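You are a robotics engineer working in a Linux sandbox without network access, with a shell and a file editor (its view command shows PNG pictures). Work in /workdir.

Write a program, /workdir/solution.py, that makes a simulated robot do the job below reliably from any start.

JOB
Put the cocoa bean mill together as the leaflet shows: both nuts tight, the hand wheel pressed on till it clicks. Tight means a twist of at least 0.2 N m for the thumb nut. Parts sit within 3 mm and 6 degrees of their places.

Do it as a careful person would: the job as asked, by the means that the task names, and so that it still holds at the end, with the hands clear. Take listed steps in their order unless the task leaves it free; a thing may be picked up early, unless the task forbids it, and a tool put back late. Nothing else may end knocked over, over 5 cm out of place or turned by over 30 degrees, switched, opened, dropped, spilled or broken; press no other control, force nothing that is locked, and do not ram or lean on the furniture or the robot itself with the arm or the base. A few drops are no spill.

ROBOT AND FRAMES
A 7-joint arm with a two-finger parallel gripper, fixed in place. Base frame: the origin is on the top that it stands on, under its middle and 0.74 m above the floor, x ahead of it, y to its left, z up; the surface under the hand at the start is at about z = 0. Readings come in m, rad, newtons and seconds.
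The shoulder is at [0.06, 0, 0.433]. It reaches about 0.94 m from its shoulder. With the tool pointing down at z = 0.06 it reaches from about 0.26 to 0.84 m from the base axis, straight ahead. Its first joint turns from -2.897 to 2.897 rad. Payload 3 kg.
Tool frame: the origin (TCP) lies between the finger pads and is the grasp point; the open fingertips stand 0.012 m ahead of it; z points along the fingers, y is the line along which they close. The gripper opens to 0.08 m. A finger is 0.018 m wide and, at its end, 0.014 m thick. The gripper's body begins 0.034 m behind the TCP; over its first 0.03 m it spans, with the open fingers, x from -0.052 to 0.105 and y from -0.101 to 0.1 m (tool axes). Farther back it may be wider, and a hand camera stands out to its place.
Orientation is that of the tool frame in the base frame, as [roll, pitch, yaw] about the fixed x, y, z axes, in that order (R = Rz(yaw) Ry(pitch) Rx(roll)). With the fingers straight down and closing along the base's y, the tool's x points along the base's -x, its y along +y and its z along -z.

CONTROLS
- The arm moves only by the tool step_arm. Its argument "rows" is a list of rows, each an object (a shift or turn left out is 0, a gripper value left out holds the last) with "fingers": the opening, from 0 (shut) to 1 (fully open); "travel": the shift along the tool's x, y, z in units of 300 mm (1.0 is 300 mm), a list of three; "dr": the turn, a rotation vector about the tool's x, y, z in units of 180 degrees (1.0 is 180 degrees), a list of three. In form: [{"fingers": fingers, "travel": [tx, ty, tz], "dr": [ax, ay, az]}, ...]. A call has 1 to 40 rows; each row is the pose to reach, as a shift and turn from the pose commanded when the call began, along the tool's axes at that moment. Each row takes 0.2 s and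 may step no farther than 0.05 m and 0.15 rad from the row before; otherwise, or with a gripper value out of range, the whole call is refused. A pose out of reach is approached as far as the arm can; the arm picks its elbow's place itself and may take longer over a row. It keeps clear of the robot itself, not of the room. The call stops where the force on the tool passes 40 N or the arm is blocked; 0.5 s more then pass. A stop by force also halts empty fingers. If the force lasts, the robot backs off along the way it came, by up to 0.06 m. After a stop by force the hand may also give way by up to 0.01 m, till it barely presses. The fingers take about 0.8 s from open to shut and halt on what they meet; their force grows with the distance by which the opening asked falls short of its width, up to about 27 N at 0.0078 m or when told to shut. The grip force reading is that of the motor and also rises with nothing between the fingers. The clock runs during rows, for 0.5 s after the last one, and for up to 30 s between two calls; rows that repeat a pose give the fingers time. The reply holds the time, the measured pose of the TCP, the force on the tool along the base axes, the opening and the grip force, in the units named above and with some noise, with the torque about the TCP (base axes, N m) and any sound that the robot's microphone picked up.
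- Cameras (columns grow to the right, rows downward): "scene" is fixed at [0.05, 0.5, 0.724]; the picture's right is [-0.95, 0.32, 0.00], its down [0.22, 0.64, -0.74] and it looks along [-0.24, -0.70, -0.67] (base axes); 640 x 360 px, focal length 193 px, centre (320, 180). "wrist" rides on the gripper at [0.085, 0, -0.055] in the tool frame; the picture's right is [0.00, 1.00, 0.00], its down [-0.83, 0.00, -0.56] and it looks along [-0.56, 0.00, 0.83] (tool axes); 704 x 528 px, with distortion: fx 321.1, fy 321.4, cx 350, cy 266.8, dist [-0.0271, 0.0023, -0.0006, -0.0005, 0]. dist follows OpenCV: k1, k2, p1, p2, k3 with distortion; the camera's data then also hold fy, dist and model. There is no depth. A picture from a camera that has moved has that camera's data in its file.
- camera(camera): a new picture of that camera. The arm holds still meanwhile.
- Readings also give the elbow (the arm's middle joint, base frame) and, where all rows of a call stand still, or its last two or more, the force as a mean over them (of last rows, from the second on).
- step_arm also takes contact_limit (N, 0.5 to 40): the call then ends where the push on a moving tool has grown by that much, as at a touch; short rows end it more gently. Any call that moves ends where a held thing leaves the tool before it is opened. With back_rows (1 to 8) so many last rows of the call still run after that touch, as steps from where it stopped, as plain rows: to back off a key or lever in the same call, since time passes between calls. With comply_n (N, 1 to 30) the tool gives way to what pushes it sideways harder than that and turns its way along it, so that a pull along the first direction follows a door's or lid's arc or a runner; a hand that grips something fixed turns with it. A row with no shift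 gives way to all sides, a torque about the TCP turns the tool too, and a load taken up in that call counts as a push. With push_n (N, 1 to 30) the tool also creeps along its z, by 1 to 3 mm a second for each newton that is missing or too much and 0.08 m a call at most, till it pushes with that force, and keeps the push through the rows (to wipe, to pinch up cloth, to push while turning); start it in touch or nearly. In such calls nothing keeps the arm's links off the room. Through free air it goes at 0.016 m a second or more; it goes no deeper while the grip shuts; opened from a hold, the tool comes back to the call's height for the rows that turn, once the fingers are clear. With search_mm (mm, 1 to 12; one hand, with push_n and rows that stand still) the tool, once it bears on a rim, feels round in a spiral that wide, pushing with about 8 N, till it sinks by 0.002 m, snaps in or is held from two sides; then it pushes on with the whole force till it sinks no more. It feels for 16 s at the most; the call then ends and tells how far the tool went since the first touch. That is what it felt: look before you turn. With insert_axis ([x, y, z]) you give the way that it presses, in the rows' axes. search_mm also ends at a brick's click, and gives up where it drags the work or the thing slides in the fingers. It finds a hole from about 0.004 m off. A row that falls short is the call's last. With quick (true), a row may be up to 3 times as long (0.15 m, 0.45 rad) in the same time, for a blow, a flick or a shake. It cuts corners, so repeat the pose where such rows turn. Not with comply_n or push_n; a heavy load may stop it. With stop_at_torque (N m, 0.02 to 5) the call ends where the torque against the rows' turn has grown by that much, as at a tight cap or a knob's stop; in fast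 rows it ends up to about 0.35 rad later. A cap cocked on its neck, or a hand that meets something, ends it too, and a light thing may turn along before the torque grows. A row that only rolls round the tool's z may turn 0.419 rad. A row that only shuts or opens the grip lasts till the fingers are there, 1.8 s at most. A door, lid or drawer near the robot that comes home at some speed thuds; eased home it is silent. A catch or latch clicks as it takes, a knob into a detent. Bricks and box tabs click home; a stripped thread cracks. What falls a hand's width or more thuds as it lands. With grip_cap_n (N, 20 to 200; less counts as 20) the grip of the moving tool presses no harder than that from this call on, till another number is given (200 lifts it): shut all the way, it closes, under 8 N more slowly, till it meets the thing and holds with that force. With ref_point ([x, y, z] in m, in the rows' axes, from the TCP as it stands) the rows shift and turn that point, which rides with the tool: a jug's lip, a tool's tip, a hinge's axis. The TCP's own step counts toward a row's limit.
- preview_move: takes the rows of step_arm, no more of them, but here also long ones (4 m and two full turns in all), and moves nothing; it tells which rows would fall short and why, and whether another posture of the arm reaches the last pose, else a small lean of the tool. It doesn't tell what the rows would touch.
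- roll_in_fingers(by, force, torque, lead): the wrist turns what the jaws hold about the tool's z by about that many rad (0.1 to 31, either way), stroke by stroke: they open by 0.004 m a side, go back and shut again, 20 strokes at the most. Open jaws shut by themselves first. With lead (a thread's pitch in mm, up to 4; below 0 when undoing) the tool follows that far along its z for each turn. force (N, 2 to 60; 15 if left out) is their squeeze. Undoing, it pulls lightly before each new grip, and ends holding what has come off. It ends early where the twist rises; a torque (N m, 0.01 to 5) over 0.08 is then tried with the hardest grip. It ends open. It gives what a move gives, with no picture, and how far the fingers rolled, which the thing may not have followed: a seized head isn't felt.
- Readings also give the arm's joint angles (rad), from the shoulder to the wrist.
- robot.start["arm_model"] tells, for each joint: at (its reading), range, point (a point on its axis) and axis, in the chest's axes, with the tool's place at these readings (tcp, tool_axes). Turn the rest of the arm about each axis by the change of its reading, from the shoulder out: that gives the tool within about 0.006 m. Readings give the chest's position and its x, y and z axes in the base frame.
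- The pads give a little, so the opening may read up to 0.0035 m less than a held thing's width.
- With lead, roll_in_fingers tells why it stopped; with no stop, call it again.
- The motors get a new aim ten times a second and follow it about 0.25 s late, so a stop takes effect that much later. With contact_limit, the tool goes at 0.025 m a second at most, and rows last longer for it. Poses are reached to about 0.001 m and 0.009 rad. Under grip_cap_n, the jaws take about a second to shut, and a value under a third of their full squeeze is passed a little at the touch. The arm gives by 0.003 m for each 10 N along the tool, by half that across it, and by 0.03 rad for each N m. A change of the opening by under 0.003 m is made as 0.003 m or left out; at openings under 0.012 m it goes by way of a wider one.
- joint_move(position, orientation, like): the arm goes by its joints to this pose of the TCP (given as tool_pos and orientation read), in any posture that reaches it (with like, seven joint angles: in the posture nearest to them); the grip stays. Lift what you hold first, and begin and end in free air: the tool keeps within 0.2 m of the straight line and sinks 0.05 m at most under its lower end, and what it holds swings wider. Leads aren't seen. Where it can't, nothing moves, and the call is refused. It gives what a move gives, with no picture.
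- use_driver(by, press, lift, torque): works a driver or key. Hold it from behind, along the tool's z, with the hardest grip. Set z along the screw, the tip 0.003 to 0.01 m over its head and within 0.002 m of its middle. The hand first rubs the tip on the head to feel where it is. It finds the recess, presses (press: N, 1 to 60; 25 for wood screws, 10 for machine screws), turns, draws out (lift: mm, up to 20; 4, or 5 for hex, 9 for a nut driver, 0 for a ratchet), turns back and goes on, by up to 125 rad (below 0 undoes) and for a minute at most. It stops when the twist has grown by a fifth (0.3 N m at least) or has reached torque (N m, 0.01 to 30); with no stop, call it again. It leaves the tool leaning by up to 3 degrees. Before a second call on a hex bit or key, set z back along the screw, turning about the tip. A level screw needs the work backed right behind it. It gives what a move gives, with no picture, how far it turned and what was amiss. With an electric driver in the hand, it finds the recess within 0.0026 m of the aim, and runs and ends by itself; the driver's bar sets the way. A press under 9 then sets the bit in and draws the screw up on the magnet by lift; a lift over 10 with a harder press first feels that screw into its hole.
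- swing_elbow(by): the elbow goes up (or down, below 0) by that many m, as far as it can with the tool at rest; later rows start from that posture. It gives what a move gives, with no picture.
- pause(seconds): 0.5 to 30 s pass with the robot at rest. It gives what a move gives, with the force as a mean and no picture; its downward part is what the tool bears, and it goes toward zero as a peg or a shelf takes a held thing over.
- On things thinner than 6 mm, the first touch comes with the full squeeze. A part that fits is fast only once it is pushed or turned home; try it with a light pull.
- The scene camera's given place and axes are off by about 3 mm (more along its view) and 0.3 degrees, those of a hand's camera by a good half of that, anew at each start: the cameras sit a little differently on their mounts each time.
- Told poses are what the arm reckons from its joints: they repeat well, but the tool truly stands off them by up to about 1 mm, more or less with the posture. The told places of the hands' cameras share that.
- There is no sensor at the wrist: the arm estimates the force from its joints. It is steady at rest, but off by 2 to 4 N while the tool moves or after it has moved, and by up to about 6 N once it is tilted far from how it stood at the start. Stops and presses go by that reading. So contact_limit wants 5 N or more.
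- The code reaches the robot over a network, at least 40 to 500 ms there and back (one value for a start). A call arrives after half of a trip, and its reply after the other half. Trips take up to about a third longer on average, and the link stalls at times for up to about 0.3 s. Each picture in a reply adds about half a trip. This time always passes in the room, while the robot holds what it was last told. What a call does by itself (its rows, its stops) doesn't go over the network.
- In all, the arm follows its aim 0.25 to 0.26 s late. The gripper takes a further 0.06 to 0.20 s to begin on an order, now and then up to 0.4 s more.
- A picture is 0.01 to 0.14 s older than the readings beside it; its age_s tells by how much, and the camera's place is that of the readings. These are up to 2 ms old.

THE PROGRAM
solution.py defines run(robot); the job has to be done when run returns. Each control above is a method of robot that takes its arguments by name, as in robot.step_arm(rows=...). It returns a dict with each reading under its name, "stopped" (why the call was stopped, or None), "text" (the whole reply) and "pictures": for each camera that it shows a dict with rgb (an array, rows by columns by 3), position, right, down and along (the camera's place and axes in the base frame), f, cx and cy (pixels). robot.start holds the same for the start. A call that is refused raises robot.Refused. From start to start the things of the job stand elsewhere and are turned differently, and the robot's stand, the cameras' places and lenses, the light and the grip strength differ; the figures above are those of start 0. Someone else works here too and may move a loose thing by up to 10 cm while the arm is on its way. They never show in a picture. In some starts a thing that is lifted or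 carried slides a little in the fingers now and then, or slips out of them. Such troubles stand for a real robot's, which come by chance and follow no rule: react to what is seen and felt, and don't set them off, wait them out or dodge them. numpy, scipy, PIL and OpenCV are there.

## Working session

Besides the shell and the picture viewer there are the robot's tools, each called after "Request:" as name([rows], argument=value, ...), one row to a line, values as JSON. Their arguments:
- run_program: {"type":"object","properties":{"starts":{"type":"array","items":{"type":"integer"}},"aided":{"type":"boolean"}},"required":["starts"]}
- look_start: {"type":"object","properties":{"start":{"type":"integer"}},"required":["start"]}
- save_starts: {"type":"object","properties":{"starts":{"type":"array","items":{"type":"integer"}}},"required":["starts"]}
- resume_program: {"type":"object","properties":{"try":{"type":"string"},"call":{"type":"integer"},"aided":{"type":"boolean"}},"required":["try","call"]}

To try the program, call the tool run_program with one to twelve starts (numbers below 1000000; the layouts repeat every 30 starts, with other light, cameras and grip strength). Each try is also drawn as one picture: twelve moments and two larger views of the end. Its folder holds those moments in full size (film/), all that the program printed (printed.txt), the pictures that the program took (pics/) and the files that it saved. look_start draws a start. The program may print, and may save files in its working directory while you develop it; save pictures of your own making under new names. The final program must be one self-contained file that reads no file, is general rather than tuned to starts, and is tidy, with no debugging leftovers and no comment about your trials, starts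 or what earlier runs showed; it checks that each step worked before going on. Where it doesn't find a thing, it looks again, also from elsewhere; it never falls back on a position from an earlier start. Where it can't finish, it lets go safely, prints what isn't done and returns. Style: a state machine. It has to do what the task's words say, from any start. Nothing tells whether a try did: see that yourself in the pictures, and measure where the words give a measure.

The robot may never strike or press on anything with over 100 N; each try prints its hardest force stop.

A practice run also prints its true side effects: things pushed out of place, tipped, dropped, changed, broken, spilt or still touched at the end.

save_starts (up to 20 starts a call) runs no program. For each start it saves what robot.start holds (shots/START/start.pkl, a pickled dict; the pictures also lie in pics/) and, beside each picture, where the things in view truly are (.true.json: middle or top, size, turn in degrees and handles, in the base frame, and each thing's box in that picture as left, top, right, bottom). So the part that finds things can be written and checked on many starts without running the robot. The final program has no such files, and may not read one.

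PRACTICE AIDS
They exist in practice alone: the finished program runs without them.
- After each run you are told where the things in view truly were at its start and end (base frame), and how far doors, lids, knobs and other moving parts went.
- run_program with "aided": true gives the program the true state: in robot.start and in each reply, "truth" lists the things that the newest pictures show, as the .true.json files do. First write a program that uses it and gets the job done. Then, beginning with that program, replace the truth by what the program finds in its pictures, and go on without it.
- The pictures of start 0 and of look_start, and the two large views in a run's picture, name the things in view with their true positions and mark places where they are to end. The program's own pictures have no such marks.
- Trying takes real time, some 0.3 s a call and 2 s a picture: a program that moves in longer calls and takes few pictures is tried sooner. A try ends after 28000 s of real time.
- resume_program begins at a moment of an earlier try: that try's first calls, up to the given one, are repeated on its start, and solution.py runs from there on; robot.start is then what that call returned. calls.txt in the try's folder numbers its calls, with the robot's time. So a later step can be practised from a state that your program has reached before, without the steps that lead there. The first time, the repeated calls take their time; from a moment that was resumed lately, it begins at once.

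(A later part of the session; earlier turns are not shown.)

```bash
cd /workdir && ls && ls src dev runs && wc -l src/*.py && cat src/a_base.py src/b_shape.py
```

```text
dev
pics
runs
shots
solution.py
src
start0
tmp
dev:
cal0.py
exp2.py
explib.py
fit_frame.py
fit_parts.py
fit_parts2.py
kin.py
lay2.py
lay3.py
layouts.py
lib.py
meas.py
mont.py
o2.py
o3.py
survey.py

runs:
002_start1
004_start0
005_start0
006_start0
007_start9
008_start10
009_start10

src:
a_base.py
b_shape.py
c_view.py
d_parts.py
e_find.py
f_kin.py
   79 src/a_base.py
   94 src/b_shape.py
  152 src/c_view.py
   56 src/d_parts.py
   29 src/e_find.py
   87 src/f_kin.py
  497 total
import itertools

import cv2
import numpy as np
from scipy.spatial import ConvexHull
from scipy.spatial.transform import Rotation

MM = 0.001
X_AXIS, Y_AXIS, Z_AXIS = np.eye(3)


# --------------------------------------------------------------------------
# Rigid transforms
# --------------------------------------------------------------------------

def unit(v):
    v = np.asarray(v, float)
    return v / (np.linalg.norm(v, axis=-1, keepdims=True) + 1e-12)


def wrap(angle, period=2 * np.pi):
    return (angle + period / 2) % period - period / 2


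def rotation(rotvec):
    return cv2.Rodrigues(np.asarray(rotvec, float))[0]


def rotvec_of(matrix):
    return Rotation.from_matrix(matrix[:3, :3]).as_rotvec()


def transform(position=(0, 0, 0), rot=None):
    pose = np.eye(4)
    pose[:3, 3] = position
    if rot is not None:
        pose[:3, :3] = rot
    return pose


def shift(x=0.0, y=0.0, z=0.0):
    return transform((x, y, z))


def turn(axis, angle):
    return transform(rot=rotation(np.asarray(axis, float) * angle))


def flat_pose(x, y, yaw, z=0.0):
    return shift(x, y, z) @ turn(Z_AXIS, yaw)


def twist(six):
    """The transform of a shift (first three) and a rotation vector (last three)."""
    return transform(six[:3], rotation(six[3:6]))


def inverse(pose):
    return transform(-pose[:3, :3].T @ pose[:3, 3], pose[:3, :3].T)


def apply(pose, points):
    return np.asarray(points, float) @ pose[:3, :3].T + pose[:3, 3]


def yaw_of(pose):
    return np.arctan2(pose[1, 0], pose[0, 0])


def gap(a, b):
    """Distance and angle between two poses."""
    return np.linalg.norm(a[:3, 3] - b[:3, 3]), np.linalg.norm(rotvec_of(inverse(a) @ b))


def blend(a, b, share):
    rot = a[:3, :3] @ rotation(rotvec_of(inverse(a) @ b) * share)
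    return transform(a[:3, 3] + share * (b[:3, 3] - a[:3, 3]), rot)


# --------------------------------------------------------------------------
# Shapes: unions of convex solids, with lines drawn on them
# --------------------------------------------------------------------------

def box(x0, x1, y0, y1, z0, z1):
    return np.array(list(itertools.product((x0, x1), (y0, y1), (z0, z1))), float)


def ring(radius, z, x=0.0, y=0.0, sides=32):
    a = np.arange(sides) * 2 * np.pi / sides
    return np.c_[x + radius * np.cos(a), y + radius * np.sin(a), np.full(sides, z)]


def rod(radius, z0, z1, x=0.0, y=0.0, sides=32):
    return np.vstack([ring(radius, z0, x, y, sides), ring(radius, z1, x, y, sides)])


def oblong(half_x, half_y, z):
    return np.array([[-half_x, -half_y, z], [half_x, -half_y, z], [half_x, half_y, z], [-half_x, half_y, z]], float)


def mirrored(solids, axis):
    flip = np.ones(3)
    flip[axis] = -1
    return solids + [s * flip for s in solids]


class Shape:
    """Convex solids and closed lines on their faces, all given by corner points in mm."""

    def __init__(self, solids, lines=()):
        self.corners = np.vstack(list(solids) + list(lines)) * MM
        planes, self.first_plane, edges, base = [], [], [], 0
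        for solid in solids:
            self.first_plane.append(len(planes))
            hull = ConvexHull(solid * MM)
            keys = [tuple(np.round(e, 5) + 0.0) for e in hull.equations]
            planes += [hull.equations[keys.index(k)] for k in dict.fromkeys(keys)]
            for i, neighbours in enumerate(hull.neighbors):
                for j in neighbours:
                    if i < j and hull.equations[i, :3] @ hull.equations[j, :3] < 0.9999:
                        a, b = set(hull.simplices[i]) & set(hull.simplices[j])
                        edges.append((base + a, base + b, *hull.equations[i, :3], *hull.equations[j, :3], 0))
            base += len(solid)
        for line in lines:
            edges += [(base + i, base + (i + 1) % len(line), 0, 0, 1, 0, 0, 1, 1) for i in range(len(line))]
            base += len(line)
        edges = np.array(edges, float)
        self.planes = np.array(planes)
        self.ends = edges[:, :2].astype(int)
        self.faces = edges[:, 2:8].reshape(-1, 2, 3)
        self.drawn = edges[:, 8] > 0
        self.sharp = np.sum(self.faces[:, 0] * self.faces[:, 1], 1) < 0.92
        self.low, self.high = self.corners.min(0), self.corners.max(0)

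    def cast(self, eye, rays):
        """How many ray lengths from the eye each ray first meets the shape, and the normal there."""
        slope = rays @ self.planes[:, :3].T
        slope[np.abs(slope) < 1e-12] = 1e-12
        t = -(self.planes[:, :3] @ eye + self.planes[:, 3]) / slope
        entering = np.where(slope < 0, t, -np.inf)
        enter = np.maximum.reduceat(entering, self.first_plane, axis=1)
        leave = np.minimum.reduceat(np.where(slope > 0, t, np.inf), self.first_plane, axis=1)
        depth = np.where((enter < leave) & (enter > 0), enter, np.inf).min(1)
        face = np.argmax(entering == depth[:, None], axis=1)
        return depth, self.planes[face, :3] * np.isfinite(depth)[:, None]

    def depth_of(self, points):
        """A signed distance of points from the shape, never more than the true one."""
        heights = points @ self.planes[:, :3].T + self.planes[:, 3]
        return np.maximum.reduceat(heights, self.first_plane, axis=1).min(1)

    def edge_samples(self, eye, spacing):
        """Samples (corner, corner, share between) of the edges that can be seen from the eye."""
        a, b = self.corners[self.ends[:, 0]], self.corners[self.ends[:, 1]]
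        facing = np.einsum('efk,ek->ef', self.faces, eye - a) > 0
        shown = self.drawn | (facing[:, 0] != facing[:, 1]) | (self.sharp & facing[:, 0])
        ends = self.ends[shown]
        counts = np.maximum(1, np.round(np.linalg.norm(b - a, axis=1)[shown] / spacing)).astype(int)
        edge = np.repeat(np.arange(len(ends)), counts)
        share = (np.arange(len(edge)) - np.repeat(np.cumsum(counts) - counts, counts) + 0.5) / counts[edge]
        a, b = self.corners[ends[edge, 0]], self.corners[ends[edge, 1]]
        rays = a + share[:, None] * (b - a) - eye
        aside = unit(np.cross(rays, b - a)) * 0.15 * MM
        near, near_face = self.cast(eye, rays + aside)
        far, far_face = self.cast(eye, rays - aside)
        slack = 1.5 * MM / np.linalg.norm(rays, axis=1)
        near, far = np.minimum(near, 9.0), np.minimum(far, 9.0)
        crease = (np.sum(near_face * far_face, 1) < 0.92) | (np.abs(near - far) > 2 * slack)
        keep = (np.minimum(near, far) > 1 - slack) & (crease | self.drawn[shown][edge])
        outline = np.maximum(near, far) == 9.0
        return ends[edge[keep]], share[keep], outline[keep]
```

```bash
cd /workdir && cat src/c_view.py src/d_parts.py src/e_find.py src/f_kin.py
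```

```text
# --------------------------------------------------------------------------
# Pictures, and fitting shapes to their edges
# --------------------------------------------------------------------------

class View:
    """A picture with its camera's data. `mount` corrects the camera's told place."""

    def __init__(self, picture, mount=None):
        self.rgb = np.ascontiguousarray(picture['rgb'])
        self.height, self.width = self.rgb.shape[:2]
        u, _, vt = np.linalg.svd(np.c_[picture['right'], picture['down'], picture['along']])
        self.told = transform(picture['position'], u @ vt)
        self.focal = np.array([picture['f'], picture.get('fy', picture['f'])])
        self.centre = np.array([picture['cx'], picture['cy']])
        self.dist = np.array(picture.get('dist', np.zeros(5)), float)
        self.tone = cv2.GaussianBlur(self.rgb.astype(np.float32), (0, 0), 0.6)
        self.tone *= 128 / np.percentile(self.tone.max(2), 60)
        self.free = np.ones((self.height, self.width), bool)
        self.remount(np.zeros(6) if mount is None else mount)

    def remount(self, mount):
        self.pose = self.told @ twist(mount)
        self.eye = self.pose[:3, 3]

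    def project_local(self, points):
        x, y = (points[..., i] / np.maximum(points[..., 2], 1e-3) for i in (0, 1))
        k1, k2, p1, p2, k3 = self.dist
        r = np.minimum(x * x + y * y, 4.0)
        gain = 1 + r * (k1 + r * (k2 + r * k3))
        x, y = x * gain + 2 * p1 * x * y + p2 * (r + 2 * x * x), y * gain + 2 * p2 * x * y + p1 * (r + 2 * y * y)
        return np.stack([x, y], -1) * self.focal + self.centre

    def project(self, points):
        return self.project_local(apply(inverse(self.pose), points))

    def rays(self, pixels):
        matrix = np.array([[self.focal[0], 0, self.centre[0]], [0, self.focal[1], self.centre[1]], [0, 0, 1]])
        flat = cv2.undistortPoints(np.asarray(pixels, float).reshape(-1, 1, 2), matrix, self.dist)[:, 0]
        return np.c_[flat, np.ones(len(flat))] @ self.pose[:3, :3].T

    def on_level(self, pixels, z):
        rays = self.rays(pixels)
        return self.eye + rays * ((z - self.eye[2]) / np.minimum(rays[:, 2], -1e-3))[:, None]

    def shows(self, pixels, margin=3):
        u, v = pixels[..., 0], pixels[..., 1]
        inside = (u > margin) & (u < self.width - 1 - margin) & (v > margin) & (v < self.height - 1 - margin)
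        return inside & self.free[np.clip(v, 0, self.height - 1).astype(int), np.clip(u, 0, self.width - 1).astype(int)]

    def sample(self, pixels, image=None):
        image = self.tone if image is None else image
        grid = pixels.reshape(len(pixels), -1, 2).astype(np.float32)
        values = cv2.remap(image, grid[..., 0], grid[..., 1], cv2.INTER_LINEAR, borderMode=cv2.BORDER_REPLICATE)
        return values.reshape(pixels.shape[:-1] + image.shape[2:])


class Edges:
    """The edges that a shape at a pose should show in a view, less those hidden by other things."""

    def __init__(self, shape, pose, view, others=(), step=3.0):
        self.view = view
        eye = apply(inverse(pose), view.eye)
        spacing = step * np.linalg.norm(eye - (shape.low + shape.high) / 2) / view.focal[0]
        ends, share, outline = shape.edge_samples(eye, spacing)
        a, b = shape.corners[ends[:, 0]], shape.corners[ends[:, 1]]
        points = a + share[:, None] * (b - a)
        placed = apply(pose, points)
        keep = view.shows(view.project(placed)) & ((placed - view.eye) @ view.pose[:3, 2] > 0.02)
        for other, other_pose in others:
            if keep.any():
                back = inverse(other_pose)
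                other_eye = apply(back, view.eye)
                rays = apply(back, placed[keep]) - other_eye
                keep[keep] = other.cast(other_eye, rays)[0] > 1 - MM / np.linalg.norm(rays, axis=1)
        self.ends, self.share, self.outline = ends[keep], share[keep], outline[keep]
        self.points, self.tangents = points[keep], unit(b - a)[keep]

    def place(self, pose):
        placed = apply(pose, self.points)
        self.pixels = self.view.project(placed)
        self.along = unit(self.view.project(placed + self.tangents @ pose[:3, :3].T * 1e-4) - self.pixels)
        self.across = self.along[:, ::-1] * (1, -1)

    def measure(self, pose, reach):
        """Finds the picture's edge within `reach` pixels across each sample; gives its offset and strength."""
        self.place(pose)
        offsets = np.arange(-reach - 1.0, reach + 1.01, 0.5)
        grid = (self.pixels[:, None, None] + offsets[None, :, None, None] * self.across[:, None, None]
                + np.array([-1.0, 0.0, 1.0])[None, None, :, None] * self.along[:, None, None])
        profile = self.view.sample(grid).mean(2)
        slope = np.linalg.norm(profile[:, 2:] - profile[:, :-2], axis=2)
        left, mid, right = slope[:, :-2], slope[:, 1:-1], slope[:, 2:]
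        offsets = offsets[2:-2]
        worth = np.sqrt(mid) * ((mid >= left) & (mid > right)) * np.exp(-0.5 * (offsets / (0.7 * reach)) ** 2)
        at = np.arange(len(mid)), worth.argmax(1)
        fine = 0.25 * (left[at] - right[at]) / np.minimum(left[at] - 2 * mid[at] + right[at], -1e-6)
        self.offset = offsets[at[1]] + np.clip(fine, -0.25, 0.25)
        self.strength = np.where(worth[at] > 0, np.clip((mid[at] - 2.0) / 10.0, 0, 1), 0)
        self.found = self.pixels + self.offset[:, None] * self.across

    def misses(self, camera_from_shape):
        pixels = self.view.project_local(apply(camera_from_shape, self.points))
        return np.sum((pixels - self.found) * self.across, 1)


class Fit:
    """A shape's pose as fitted to pictures, and the share of its edges that the pictures bear out."""

    def __init__(self, pose, score, mount=None):
        self.pose, self.score, self.mount = pose, score, mount


FLAT = (0.02, 0.02, 0, 0, 0, 0.3)
MOUNT_SPREAD = np.array([1.5 * MM] * 3 + [0.003] * 3)


def fit_shape(shape, pose, views, spread=FLAT, reaches=(5, 3, 2, 1.5), others=(), mount=None):
    """Moves a shape onto its edges in the views.

    `spread` tells how far the pose may be off along and about its own axes (0 holds that axis).
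    Given a `mount`, the camera's place on the hand is fitted as well.
    """
    spread = np.r_[spread, np.zeros(6) if mount is None else MOUNT_SPREAD]
    free = np.flatnonzero(spread)
    state = np.r_[np.zeros(6), np.zeros(6) if mount is None else mount]

    def misses(x):
        cameras = [e.view.pose if mount is None else e.view.told @ twist(x[6:]) for e in edges]
        return np.concatenate([e.misses(inverse(c) @ pose @ twist(x)) for e, c in zip(edges, cameras)])

    for reach in reaches:
        edges = [e for e in (Edges(shape, pose @ twist(state), v, others) for v in views) if len(e.points) > 5]
        if not edges:
            return Fit(pose, 0.0, mount)
        for e in edges:
            e.measure(pose @ twist(state), reach)
        strength = np.concatenate([e.strength for e in edges])
        miss = misses(state)
        jac = np.stack([(misses(state + 1e-5 * np.eye(12)[i]) - miss) / 1e-5 for i in free], 1)
        step, prior = np.zeros(len(free)), 2.0 / spread[free] ** 2
        for scale in (1.0, 0.6, 0.4, 0.3, 0.3, 0.3):
            weight = strength / (1 + ((miss + jac @ step) / (scale * reach + 0.15)) ** 2) ** 2
            step = -np.linalg.solve(jac.T @ (jac * weight[:, None]) + np.diag(prior),
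                                    jac.T @ (weight * miss) + prior * state[free])
        state[free] += step
        if mount is not None:
            for view in views:
                view.remount(state[6:])
    score = np.mean(strength * (np.abs(miss + jac @ step) < 0.7))
    return Fit(pose @ twist(state), score, None if mount is None else state[6:])


# --------------------------------------------------------------------------
# The mill, in mm. Its own axes: x toward the hand wheel, y to the back, z up
# --------------------------------------------------------------------------

STUD_X, STUD_TOP = 51.0, 110.0
WALL_TOP = 61.8
ROLLER_Y, ROLLER_Z = 18.3, 74.8


def lying(points):
    """Lays a solid that was built along z along x."""
    return points[:, [2, 0, 1]]


def rounded(half_x, half_y, radius, z):
    a = np.radians([0, 30, 60, 90])
    arc = np.c_[half_x - radius + radius * np.cos(a), half_y - radius + radius * np.sin(a), np.full(4, z)]
    return np.vstack([arc, (arc * (-1, 1, 1))[::-1], arc * (-1, -1, 1), (arc * (1, -1, 1))[::-1]])


def roller_solids(driven):
    solids = [rod(18, -24.8, 24.8), rod(5, -60, 60, sides=20)] + mirrored([rod(8, 39.2, 41, sides=20)], 2)
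    if driven:
        solids.append(np.vstack([rod(4, 60, 75, sides=20), ring(2.8, 78, sides=20)]))
    return [lying(s) for s in solids]


FRAME = Shape(
    [box(-81.8, 81.8, -56, 56, 0, 5.6), box(-43.2, 43.2, 49.8, 52, 5.6, 40)]
    + mirrored([box(43.2, 58.8, -51.7, 51.7, 5.6, WALL_TOP),
                np.vstack([rod(3.9, WALL_TOP, STUD_TOP - 1.5, STUD_X, 0, 16), ring(3, STUD_TOP, STUD_X, 0, 16)])]
               + mirrored([box(43.2, 58.8, 33.8, 41, WALL_TOP, 85.8), rod(5.8, 5.6, 10.8, 71.2, 44.1, 12)], 1), 0)
    + mirrored([box(-43.2, 43.2, 36.1, 40.4, 40, 50), box(-43.2, 43.2, 46.9, 52, 40, 50),
                box(-43.2, 43.2, 36.1, 52, 40, 44)], 1))
BLOCK = Shape(
    [box(-8, 8, -33, 33, 0, 7.8), box(-8, 8, -12, 12, 7.8, 18)]
    + mirrored([np.vstack([box(-8, 8, 24.4, 33, 7.8, 15), box(-8, 8, 26.1, 33, 15, 18)[1::2]])], 1),
    [oblong(4.4, 4.4, 18)])
BAR = Shape([box(-8, 8, -33, 33, 0, 12)], [ring(4.75, 12, sides=20), ring(4.75, 0, sides=20)])
NUT = Shape([rod(13.3, 3, 15), rod(7, 0, 3, sides=20)], [ring(4.1, 15, sides=20), ring(4.1, 0, sides=20)])
DRIVE_ROLLER = Shape(roller_solids(True))
IDLE_ROLLER = Shape(roller_solids(False))
WHEEL = Shape([rod(28.7, 16, 27.2, sides=48), rod(11, 0, 16)])
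HOPPER = Shape(
    mirrored([box(-41.7, 41.7, 42.3, 45, 0, 55.3)], 1)
    + [box(-33, 33, -45, 45, 53.3, 55.3), np.vstack([oblong(25, 12.3, 55.3), oblong(34, 51.3, 100.5)]),
       box(-32.4, 32.4, -5.8, 5.8, 99, 107.2)],
    [oblong(31, 48, 100.5)])
PAN = Shape([np.vstack([rounded(41.2, 47.8, 3.7, 0), rounded(41.2, 47.8, 3.7, 29.8)]),
             box(-8.6, 8.6, -69.5, -47, 8, 26.3)], [rounded(38.8, 45.4, 2.7, 29.8)])
REST = Shape(
    [box(-61.8, 61.8, -50, 50, 0, 6)]
    + mirrored([box(46, 58, -27, 27, 6, 30), box(46, 58, -50, 50, 6, 22)]
               + mirrored([box(46, 58, 39, 50, 6, 30)], 1), 0))


# --------------------------------------------------------------------------
# Finding things
# --------------------------------------------------------------------------

def greenness(view):
    red, green, blue = np.moveaxis(view.tone + 8, 2, 0)
    return np.minimum(np.log(green / red), np.log(green / blue) + 0.2)


def find_frame(view):
    """The mill's green frame, up to half a turn, or None. The drawings on the leaflet are too small for it."""
    green = cv2.morphologyEx(((greenness(view) > 0.13) & view.free).astype(np.uint8), cv2.MORPH_OPEN, np.ones((3, 3)))
    count, labels, stats, _ = cv2.connectedComponentsWithStats(green)
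    best = None
    for label in 1 + np.argsort(-stats[1:, cv2.CC_STAT_AREA])[:3]:
        if stats[label, cv2.CC_STAT_AREA] < 500:
            break
        spots = view.on_level(np.argwhere(labels == label)[::5, ::-1], 0.033)
        middle = (spots.mean(0) + (spots.min(0) + spots.max(0)) / 2) / 2
        if np.linalg.norm(middle[:2]) > 1.0:
            continue
        guesses = [flat_pose(middle[0], middle[1], yaw) for yaw in np.arange(12) * np.pi / 12]
        fits = [fit_shape(FRAME, guess, [view], reaches=(12, 8, 5, 3)) for guess in guesses]
        fit = fit_shape(FRAME, max(fits, key=lambda f: f.score).pose, [view], reaches=(5, 3, 2, 1.5))
        if fit.score > 0.3 and (best is None or fit.score > best.score):
            best = fit
    return best


# --------------------------------------------------------------------------
# The arm's kinematics (all functions take many postures at once)
# --------------------------------------------------------------------------

class Kinematics:
    """The arm's chain, worked back to the posture in which all joints read zero."""

    JOINT_MARGIN = 0.05
    LEAST_ELBOW = 0.53
    MOST_ELBOW = 2.98

    def __init__(self, start):
        model = start['arm_model']
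        points = np.array(model['point']) + start['chest position']
        axes = unit(model['axis'])
        tool = transform(np.add(model['tcp'], start['chest position']), np.array(model['tool_axes']).T)
        for i in reversed(range(7)):
            undo = shift(*points[i]) @ turn(axes[i], -model['at'][i]) @ shift(*-points[i])
            tool = undo @ tool
            points[i + 1:], axes[i + 1:] = apply(undo, points[i + 1:]), axes[i + 1:] @ undo[:3, :3].T
        u, _, vt = np.linalg.svd(tool[:3, :3])
        self.tool = transform(tool[:3, 3], u @ vt)
        self.points, self.axes, self.shoulder = points, axes, points[0]
        self.skew = np.array([np.cross(np.eye(3), a) for a in axes])
        self.low, self.high = np.array(model['range']).T + np.array([[1], [-1]]) * self.JOINT_MARGIN
        self.low[3], self.high[3] = self.LEAST_ELBOW, self.MOST_ELBOW

    def links(self, q):
        """How each of the seven links has moved from the zero posture: (n, 7, 4, 4)."""
        q = np.atleast_2d(q)[:, :, None, None]
        rot = np.eye(3) + np.sin(q) * self.skew + (1 - np.cos(q)) * (self.skew @ self.skew)
        moves = np.zeros(rot.shape[:2] + (4, 4))
        moves[..., :3, :3], moves[..., 3, 3] = rot, 1
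        moves[..., :3, 3] = self.points - np.einsum('njab,jb->nja', rot, self.points)
        for i in range(1, 7):
            moves[:, i] = moves[:, i - 1] @ moves[:, i]
        return moves

    def forward(self, q):
        return self.links(q)[:, 6] @ self.tool

    def awkwardness(self, q):
        """Least with the elbow up, the forearm unrolled and all joints far from their ends."""
        room = np.minimum(q - self.low, self.high - q)
        return 0.6 * q[..., 2] ** 2 + 0.08 * q[..., 4] ** 2 + np.sum(np.maximum(0, 1 - room / 0.35) ** 2, -1)

    def solve(self, goals, seeds, rounds=40, relax=True):
        """Damped least squares from the seeds; gives the postures and which of them reach their goals."""
        q = np.array(seeds, float)
        for n in range(rounds + 1):
            links = self.links(q)
            tool = links[:, 6] @ self.tool
            off = Rotation.from_matrix(goals[:, :3, :3] @ tool[:, :3, :3].transpose(0, 2, 1)).as_rotvec()
            error = np.c_[goals[:, :3, 3] - tool[:, :3, 3], 0.25 * off]
            if n == rounds:
                return q, np.linalg.norm(error, axis=1) < 0.3 * MM
            axes = np.einsum('njab,jb->nja', links[..., :3, :3], self.axes)
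            points = np.einsum('njab,jb->nja', links[..., :3, :3], self.points) + links[..., :3, 3]
            jac = np.concatenate([np.cross(axes, tool[:, None, :3, 3] - points), 0.25 * axes], 2)
            wish = np.zeros_like(q)
            if relax and n < rounds - 8:
                wish = np.maximum(0, 1 - (q - self.low) / 0.35) - np.maximum(0, 1 - (self.high - q) / 0.35)
                wish = 0.15 * wish - q * (0, 0, 0.15, 0, 0.02, 0, 0)
            for _ in range(2):
                rest = error - np.einsum('njk,nj->nk', jac, wish)
                gram = jac.transpose(0, 2, 1) @ jac + np.eye(6) * (1e-5 + 0.02 * np.sum(error ** 2, 1))[:, None, None]
                step = wish + (jac @ np.linalg.solve(gram, rest[..., None]))[..., 0]
                pinned = ((q <= self.low) & (step < 0)) | ((q >= self.high) & (step > 0))
                if not pinned.any():
                    break
                jac, wish = jac * ~pinned[..., None], wish * ~pinned
            step /= np.maximum(1, np.abs(step).max(1, keepdims=True) / 0.4)
            q = np.clip(q + step, self.low, self.high)

    def postures(self, goals):
        """Several postures for each goal: (n, k, 7), and which of them reach it."""
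        goals = np.asarray(goals)
        wrist = goals[:, :3, 3] - 0.2 * goals[:, :3, 2] - self.shoulder
        seeds = np.tile([0, 0.3, 0, 2.0, 0, 0.8, 0], (len(goals), 6, 1))
        seeds[..., 0] = np.arctan2(wrist[:, 1], wrist[:, 0])[:, None]
        seeds[..., 4] = 0, 0, 1.3, 1.3, -1.3, -1.3
        seeds[..., 6] = -2.4, 0.8, -2.9, 0.0, -1.6, 1.3
        q, reached = self.solve(np.repeat(goals, 6, 0), seeds.reshape(-1, 7))
        reached &= (np.abs(q[:, 2]) < 1.3) & (q[:, 1] < 1.5)
        return q.reshape(-1, 6, 7), reached.reshape(-1, 6)
```

```bash
cd /workdir && cat dev/lib.py dev/exp2.py dev/meas.py dev/o3.py; ls runs/009_start10; cat shots/0/pics/*wrist*.true.json | head -80
```

```text
import glob, pickle, json, os, sys
_src=''.join(open(f).read() for f in sorted(glob.glob('/workdir/src/*.py')))
open('/workdir/tmp/built.py','w').write(_src)
exec(compile(_src,'/workdir/tmp/built.py','exec'))
np.set_printoptions(suppress=True,precision=4,linewidth=170)
def load(path,mount=None):
    v=View(pickle.load(open(path+'.pkl','rb'))['pic'],mount); v.name=path.split('/')[-1]; return v
def fingers_mask(v):
    m=np.ones((528,704),np.uint8)
    cv2.fillPoly(m,[np.array([[0,528],[0,470],[160,345],[228,345],[242,400],[220,445],[150,528]]),np.array([[704,528],[704,470],[540,345],[472,345],[458,400],[480,445],[550,528]]),np.array([[0,505],[704,505],[704,528],[0,528]])],0)
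    v.free=m>0
def overlay(v,items,size=600,pad=25,gain=0.75,center=None):
    E=[]
    for sh,T in items:
        e=Edges(sh,T,v,[o for o in items if o[0] is not sh or o[1] is not T],step=1.5); e.place(T); E.append(e.pixels)
    P=np.vstack(E)
    if len(P)==0: P=np.array([[0,0],[704,528.]])
    Q=E[0] if len(E[0]) else P
    c=(Q.min(0)+Q.max(0))/2; h=(Q.max(0)-Q.min(0)).max()/2+pad; s=size/(2*h)
    M=np.array([[s,0,size/2-s*c[0]],[0,s,size/2-s*c[1]]])
    im=cv2.warpAffine((255*(v.rgb[...,::-1]/255.)**gain).astype(np.uint8),M,(size,size),flags=cv2.INTER_CUBIC)
    for p in P@M[:,:2].T+M[:,2]: cv2.circle(im,(int(p[0]*16),int(p[1]*16)),12,(255,0,255),-1,cv2.LINE_AA,4)
    cv2.putText(im,getattr(v,'name',''),(3,14),0,0.5,(0,255,255),1)
    return im
def grid(ims,n,out='/workdir/tmp/a.png'):
    ims=list(ims)
    while len(ims)%n: ims.append(ims[0]*0)
    cv2.imwrite(out,np.vstack([np.hstack(ims[i:i+n]) for i in range(0,len(ims),n)]))
def dimfit(build,dims,free,T,views,mount=None,fitmount=False,posefree=(0,1,5),reaches=(5,4,3,2,2,1.5,1.5),others=(),verbose=True):
    """build(dims)->(solids,lines)"""
    mount=np.zeros(6) if mount is None else mount.copy(); dims=dict(dims)
    for reach in reaches:
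        for v in views: v.remount(mount)
        sh=Shape(*build(dims)); E=[Edges(sh,T,v,others) for v in views]; E=[e for e in E if len(e.points)]
        for e in E: e.measure(T,reach)
        def res(x):
            d=dict(dims); 
            for k,dx in zip(free,x[12:]): d[k]+=dx*1000
            so,li=build(d); C=np.vstack(list(so)+list(li))*MM; out=[]
            for e in E:
                e.points=C[e.ends[:,0]]+e.share[:,None]*(C[e.ends[:,1]]-C[e.ends[:,0]])
                out.append(e.misses(inverse(e.view.told@twist(mount+x[6:12]))@T@twist(x[:6])))
            return np.concatenate(out)
        n=12+len(free); act=list(posefree)+(list(range(6,12)) if fitmount else [])+list(range(12,n))
        x=np.zeros(n); r0=res(x); J=np.stack([(res(np.eye(n)[i]*1e-5)-r0)/1e-5 for i in act],1)
        st=np.concatenate([e.strength for e in E]); dx=np.zeros(len(act))
        for it in range(8):
            r=r0+J@dx; w=st/(1+(r/(reach*0.25))**2)**2
            H=J.T@(J*w[:,None])+np.eye(len(act))*2e5*np.array([1 if (i<3 or 6<=i<9 or i>=12) else 0.002 for i in act])
            dx=-np.linalg.solve(H,J.T@(w*r0))
        x[act]=dx; T=T@twist(x[:6]); mount+=x[6:12]
        for k,d in zip(free,x[12:]): dims[k]+=d*1000
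    for v in views: v.remount(mount)
    if verbose: print('inl %.2f rms %.2f'%(np.mean((abs(r)<0.7)*st),np.sqrt(np.sum(w*r*r)/w.sum())),'pose',T[:3,3],np.degrees(rotvec_of(T)),'mount',mount[:3]*1000,np.degrees(mount[3:]),{k:round(float(dims[k]),2) for k in free})
    return dims,T,mount
import pickle
CAM=transform((0.085,0,-0.055),np.array([[0,1,0],[-0.827,0,-0.5622],[-0.5622,0,0.827]]).T)
def rpy(T): return Rotation.from_matrix(T[:3,:3]).as_euler('xyz').tolist()
def down(p,yaw): return flat_pose(p[0],p[1],yaw,p[2])@turn(X_AXIS,np.pi)
class A2:
    def __init__(s,robot): s.r=robot; s.K=Kinematics(robot.start); s.last=robot.start
    def jm(s,T):
        q,ok=s.K.postures([T]); q=q[0][ok[0]]
        if not len(q): print('no ik'); return False
        c=s.K.awkwardness(q)+0.02*np.sum((q-s.last['joint angles'])**2,1); q=q[c.argmin()]
        t0=s.last['clock']; q0=np.array(s.last['joint angles'])
        try: s.last=s.r.joint_move(position=T[:3,3].tolist(),orientation=rpy(T),like=q.tolist())
        except s.r.Refused as e: print('refused',e); return False
        print('jm dq',np.abs(q-q0).max().round(2),'t',round(s.last['clock']-t0,1),'qerr',np.abs(q-s.last['joint angles']).max().round(3),'perr',np.round((s.last['tool_pos']-T[:3,3])*1000,1),s.last['stopped'],np.round(q,1))
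        return True
    def pic(s,name,cam='wrist'):
        r=s.r.camera(camera=cam); P=r['pictures'][cam]
        pickle.dump({'pic':dict(P),'last':{k:v for k,v in s.last.items() if k!='pictures'},'truth':r.get('truth')},open(name+'.pkl','wb'))
    def view(s,name,at,yaw,dist,elev,off=0.2):
        y=np.radians(yaw); e=np.radians(elev); z=-np.array([np.cos(y)*np.cos(e),np.sin(y)*np.cos(e),np.sin(e)]); x=np.array([np.sin(y),-np.cos(y),0])
        C=transform(np.array(at)-dist*z,np.c_[x,np.cross(z,x),z])@turn(X_AXIS,-off)
        T=C@inverse(CAM); u,_,vt=np.linalg.svd(T[:3,:3]); T[:3,:3]=u@vt
        if s.jm(T): s.pic(name)
import pickle, numpy as np, cv2
from scipy.spatial.transform import Rotation as Rot
from scipy.optimize import least_squares
np.set_printoptions(suppress=True,precision=4,linewidth=160)
class Cam:
    def __init__(s,path,cal=None):
        P=pickle.load(open(path+'.pkl','rb'))['pic']; s.P=P; s.rgb=P['rgb']; s.name=path.split('/')[-1]
        s.R0=np.c_[P['right'],P['down'],P['along']]; u,_,vt=np.linalg.svd(s.R0); s.R0=u@vt; s.t0=np.array(P['position'])
        s.K=np.array([[P['f'],0,P['cx']],[0,P.get('fy',P['f']),P['cy']],[0,0,1.]]); s.d=np.array(P.get('dist',np.zeros(5)),float)
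        s.setcal(np.zeros(6) if cal is None else cal)
    def setcal(s,c):
        s.R=s.R0@Rot.from_rotvec(c[3:6]).as_matrix(); s.t=s.t0+s.R0@c[:3]
    def proj(s,X):
        Y=(np.asarray(X,float)-s.t)@s.R; x=Y[...,0]/Y[...,2]; y=Y[...,1]/Y[...,2]; r=x*x+y*y; k1,k2,p1,p2,_=s.d
        g=1+k1*r+k2*r*r
        return np.stack([s.K[0,0]*(x*g+2*p1*x*y+p2*(r+2*x*x))+s.K[0,2],s.K[1,1]*(y*g+p1*(r+2*y*y)+2*p2*x*y)+s.K[1,2]],-1)
    def ray(s,uv):
        q=cv2.undistortPoints(np.array(uv,float).reshape(-1,1,2),s.K,s.d).reshape(-1,2); return np.c_[q,np.ones(len(q))]@s.R.T
    def hit(s,uv,z):
        d=s.ray(uv); return s.t+d*((z-s.t[2])/d[:,2])[:,None]
def tri(cams,uvs):
    A=np.zeros((3,3));b=np.zeros(3)
    for c,uv in zip(cams,uvs):
        d=c.ray(uv)[0]; d/=np.linalg.norm(d); M=np.eye(3)-np.outer(d,d); A+=M;b+=M@c.t
    return np.linalg.solve(A,b)
def pose(x,y,yaw,z=0):
    T=np.eye(4); T[:3,:3]=Rot.from_rotvec([0,0,yaw]).as_matrix(); T[:3,3]=x,y,z; return T
def app(T,X): return np.asarray(X,float)@T[:3,:3].T+T[:3,3]
def ortho(c,T,plane,w,h,res,grid=0.01,gain=1.0,cen=(0,0)):
    """resample on a plane of the local frame T; plane=('z',v) etc."""
    a=np.arange(-w/2,w/2,res)+cen[0]; b=np.arange(h/2,-h/2,-res)+cen[1]; A,B=np.meshgrid(a,b); V=np.full_like(A,plane[1])
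    X={'z':np.stack([A,B,V],-1),'y':np.stack([A,V,B],-1),'x':np.stack([V,A,B],-1)}[plane[0]]
    uv=c.proj(app(T,X)).astype(np.float32)
    im=cv2.remap(c.rgb[...,::-1].copy(),uv[...,0],uv[...,1],cv2.INTER_CUBIC)
    im=(255*(im/255.)**gain).astype(np.uint8)
    if grid:
        o=im.copy()
        for g in np.arange(-0.3,0.3,grid):
            i=int(round((g-a[0])/res)); j=int(round((b[0]-g)/res))
            if 0<=i<len(a): cv2.line(o,(i,0),(i,len(b)),(255,255,0),1); cv2.putText(im,'%d'%round(g*1000),(i+1,10),0,0.33,(255,255,255),1)
            if 0<=j<len(b): cv2.line(o,(0,j),(len(a),j),(255,255,0),1); cv2.putText(im,'%d'%round(g*1000),(1,j-1),0,0.33,(255,255,255),1)
        im=cv2.addWeighted(im,0.78,o,0.22,0)
    return im
from lib import *
d='runs/008_start10/'
ims=[]
for k in range(3):
    D=pickle.load(open(d+'hand%d.pkl'%k,'rb')); v=View(D['pic']); L=D['last']
    T=transform(L['tool_pos'],Rotation.from_euler('xyz',L['orientation']).as_matrix())
    e=apply(inverse(T),v.eye); ax=0 if abs(e[1])>abs(e[0]) else 1
    a=np.arange(-0.15,0.15,0.0005); b=np.arange(-0.27,0.03,0.0005); A,B=np.meshgrid(a,b); P=np.zeros(A.shape+(3,)); P[...,ax]=A; P[...,2]=B
    uv=v.project(apply(T,P)).astype(np.float32); im=cv2.remap(v.rgb[...,::-1].copy(),uv[...,0],uv[...,1],cv2.INTER_CUBIC)
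    for g in range(-14,15,2): i=int((g*0.01+0.15)/0.0005); cv2.line(im,(i,0),(i,600),(200,200,0),1); cv2.putText(im,str(g),(i,10),0,0.35,(0,0,255))
    for g in range(-26,3,2): i=int((g*0.01+0.27)/0.0005); cv2.line(im,(0,i),(600,i),(200,200,0),1); cv2.putText(im,str(g),(0,i),0,0.35,(0,0,255))
    ims.append(im); print(e)
row1=np.hstack(ims)
def L(n): return cv2.resize(load(d+n).rgb[...,::-1],(600,450))
cv2.imwrite('tmp/a.png',np.vstack([row1,np.hstack([L('rol0'),L('rol2'),L('stand0')])]))
calls.txt
film
film.png
fing0.pkl
fing100.pkl
fing25.pkl
fing50.pkl
hand0.pkl
hand1.pkl
hand2.pkl
pics
printed.txt
solution.py
{"time_s": 0.0, "things": [{"name": "brass bearing block", "centre": [0.352, -0.122, 0.009], "size": [0.016, 0.066, 0.018], "yaw": -173.0, "tilt": 0, "foot_top_z": [0.0, 0.018], "box": [16, 17, 98, 49]}, {"name": "clamp bar", "centre": [0.54, 0.017, 0.006], "size": [0.016, 0.066, 0.012], "yaw": 151.0, "tilt": 0, "foot_top_z": [0.0, 0.012], "box": [204, 187, 258, 222]}, {"name": "brass bearing block", "centre": [0.271, -0.062, 0.009], "size": [0.016, 0.066, 0.018], "yaw": 96.0, "tilt": 0, "foot_top_z": [0.0, 0.018]}, {"name": "clamp bar", "centre": [0.491, -0.257, 0.006], "size": [0.016, 0.066, 0.012], "yaw": -115.0, "tilt": 0, "foot_top_z": [0.0, 0.012], "box": [-5, 140, 24, 196]}, {"name": "drive roller", "centre": [0.275, 0.079, 0.027], "size": [0.036, 0.036, 0.138], "yaw": -113.0, "tilt": 90, "foot_top_z": [0.006, 0.048], "box": [215, -9, 230, 13]}, {"name": "idle roller", "centre": [0.292, 0.144, 0.027], "size": [0.036, 0.036, 0.12], "yaw": -113.0, "tilt": 90, "foot_top_z": [0.006, 0.048], "box": [288, -10, 309, 25]}, {"name": "bean hopper", "centre": [0.728, -0.461, 0.054], "size": [0.084, 0.103, 0.108], "yaw": 165.0, "tilt": 0, "foot_top_z": [0.0, 0.108],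 "box": [-16, 295, 14, 352]}, {"name": "nib pan", "centre": [0.76, -0.239, 0.015], "size": [0.083, 0.118, 0.03], "yaw": 35.0, "tilt": 0, "foot_top_z": [0.0, 0.03], "box": [68, 293, 151, 356]}, {"name": "thumb nut", "centre": [0.639, -0.114, 0.008], "size": [0.027, 0.027, 0.015], "yaw": 38.0, "tilt": 0, "foot_top_z": [0.0, 0.015], "box": [145, 258, 168, 277]}, {"name": "thumb nut", "centre": [0.566, -0.035, 0.008], "size": [0.027, 0.027, 0.015], "yaw": -17.0, "tilt": 0, "foot_top_z": [0.0, 0.015], "box": [184, 213, 207, 234]}, {"name": "hand wheel", "centre": [0.638, -0.284, 0.015], "size": [0.058, 0.058, 0.029], "yaw": 40.0, "tilt": 0, "foot_top_z": [0.0, 0.029], "box": [15, 252, 64, 289]}, {"name": "leaflet", "centre": [0.631, 0.169, 0.133], "size": [0.42, 0.193, 0.265], "yaw": -40.0, "tilt": 0, "foot_top_z": [0.0, 0.265], "box": [221, 93, 631, 522]}, {"name": "roller rest", "centre": [0.279, 0.112, 0.015], "size": [0.124, 0.1, 0.03], "yaw": -23.0, "tilt": 0, "foot_top_z": [0.0, 0.03], "box": [228, -10, 325, 34]}]}
```

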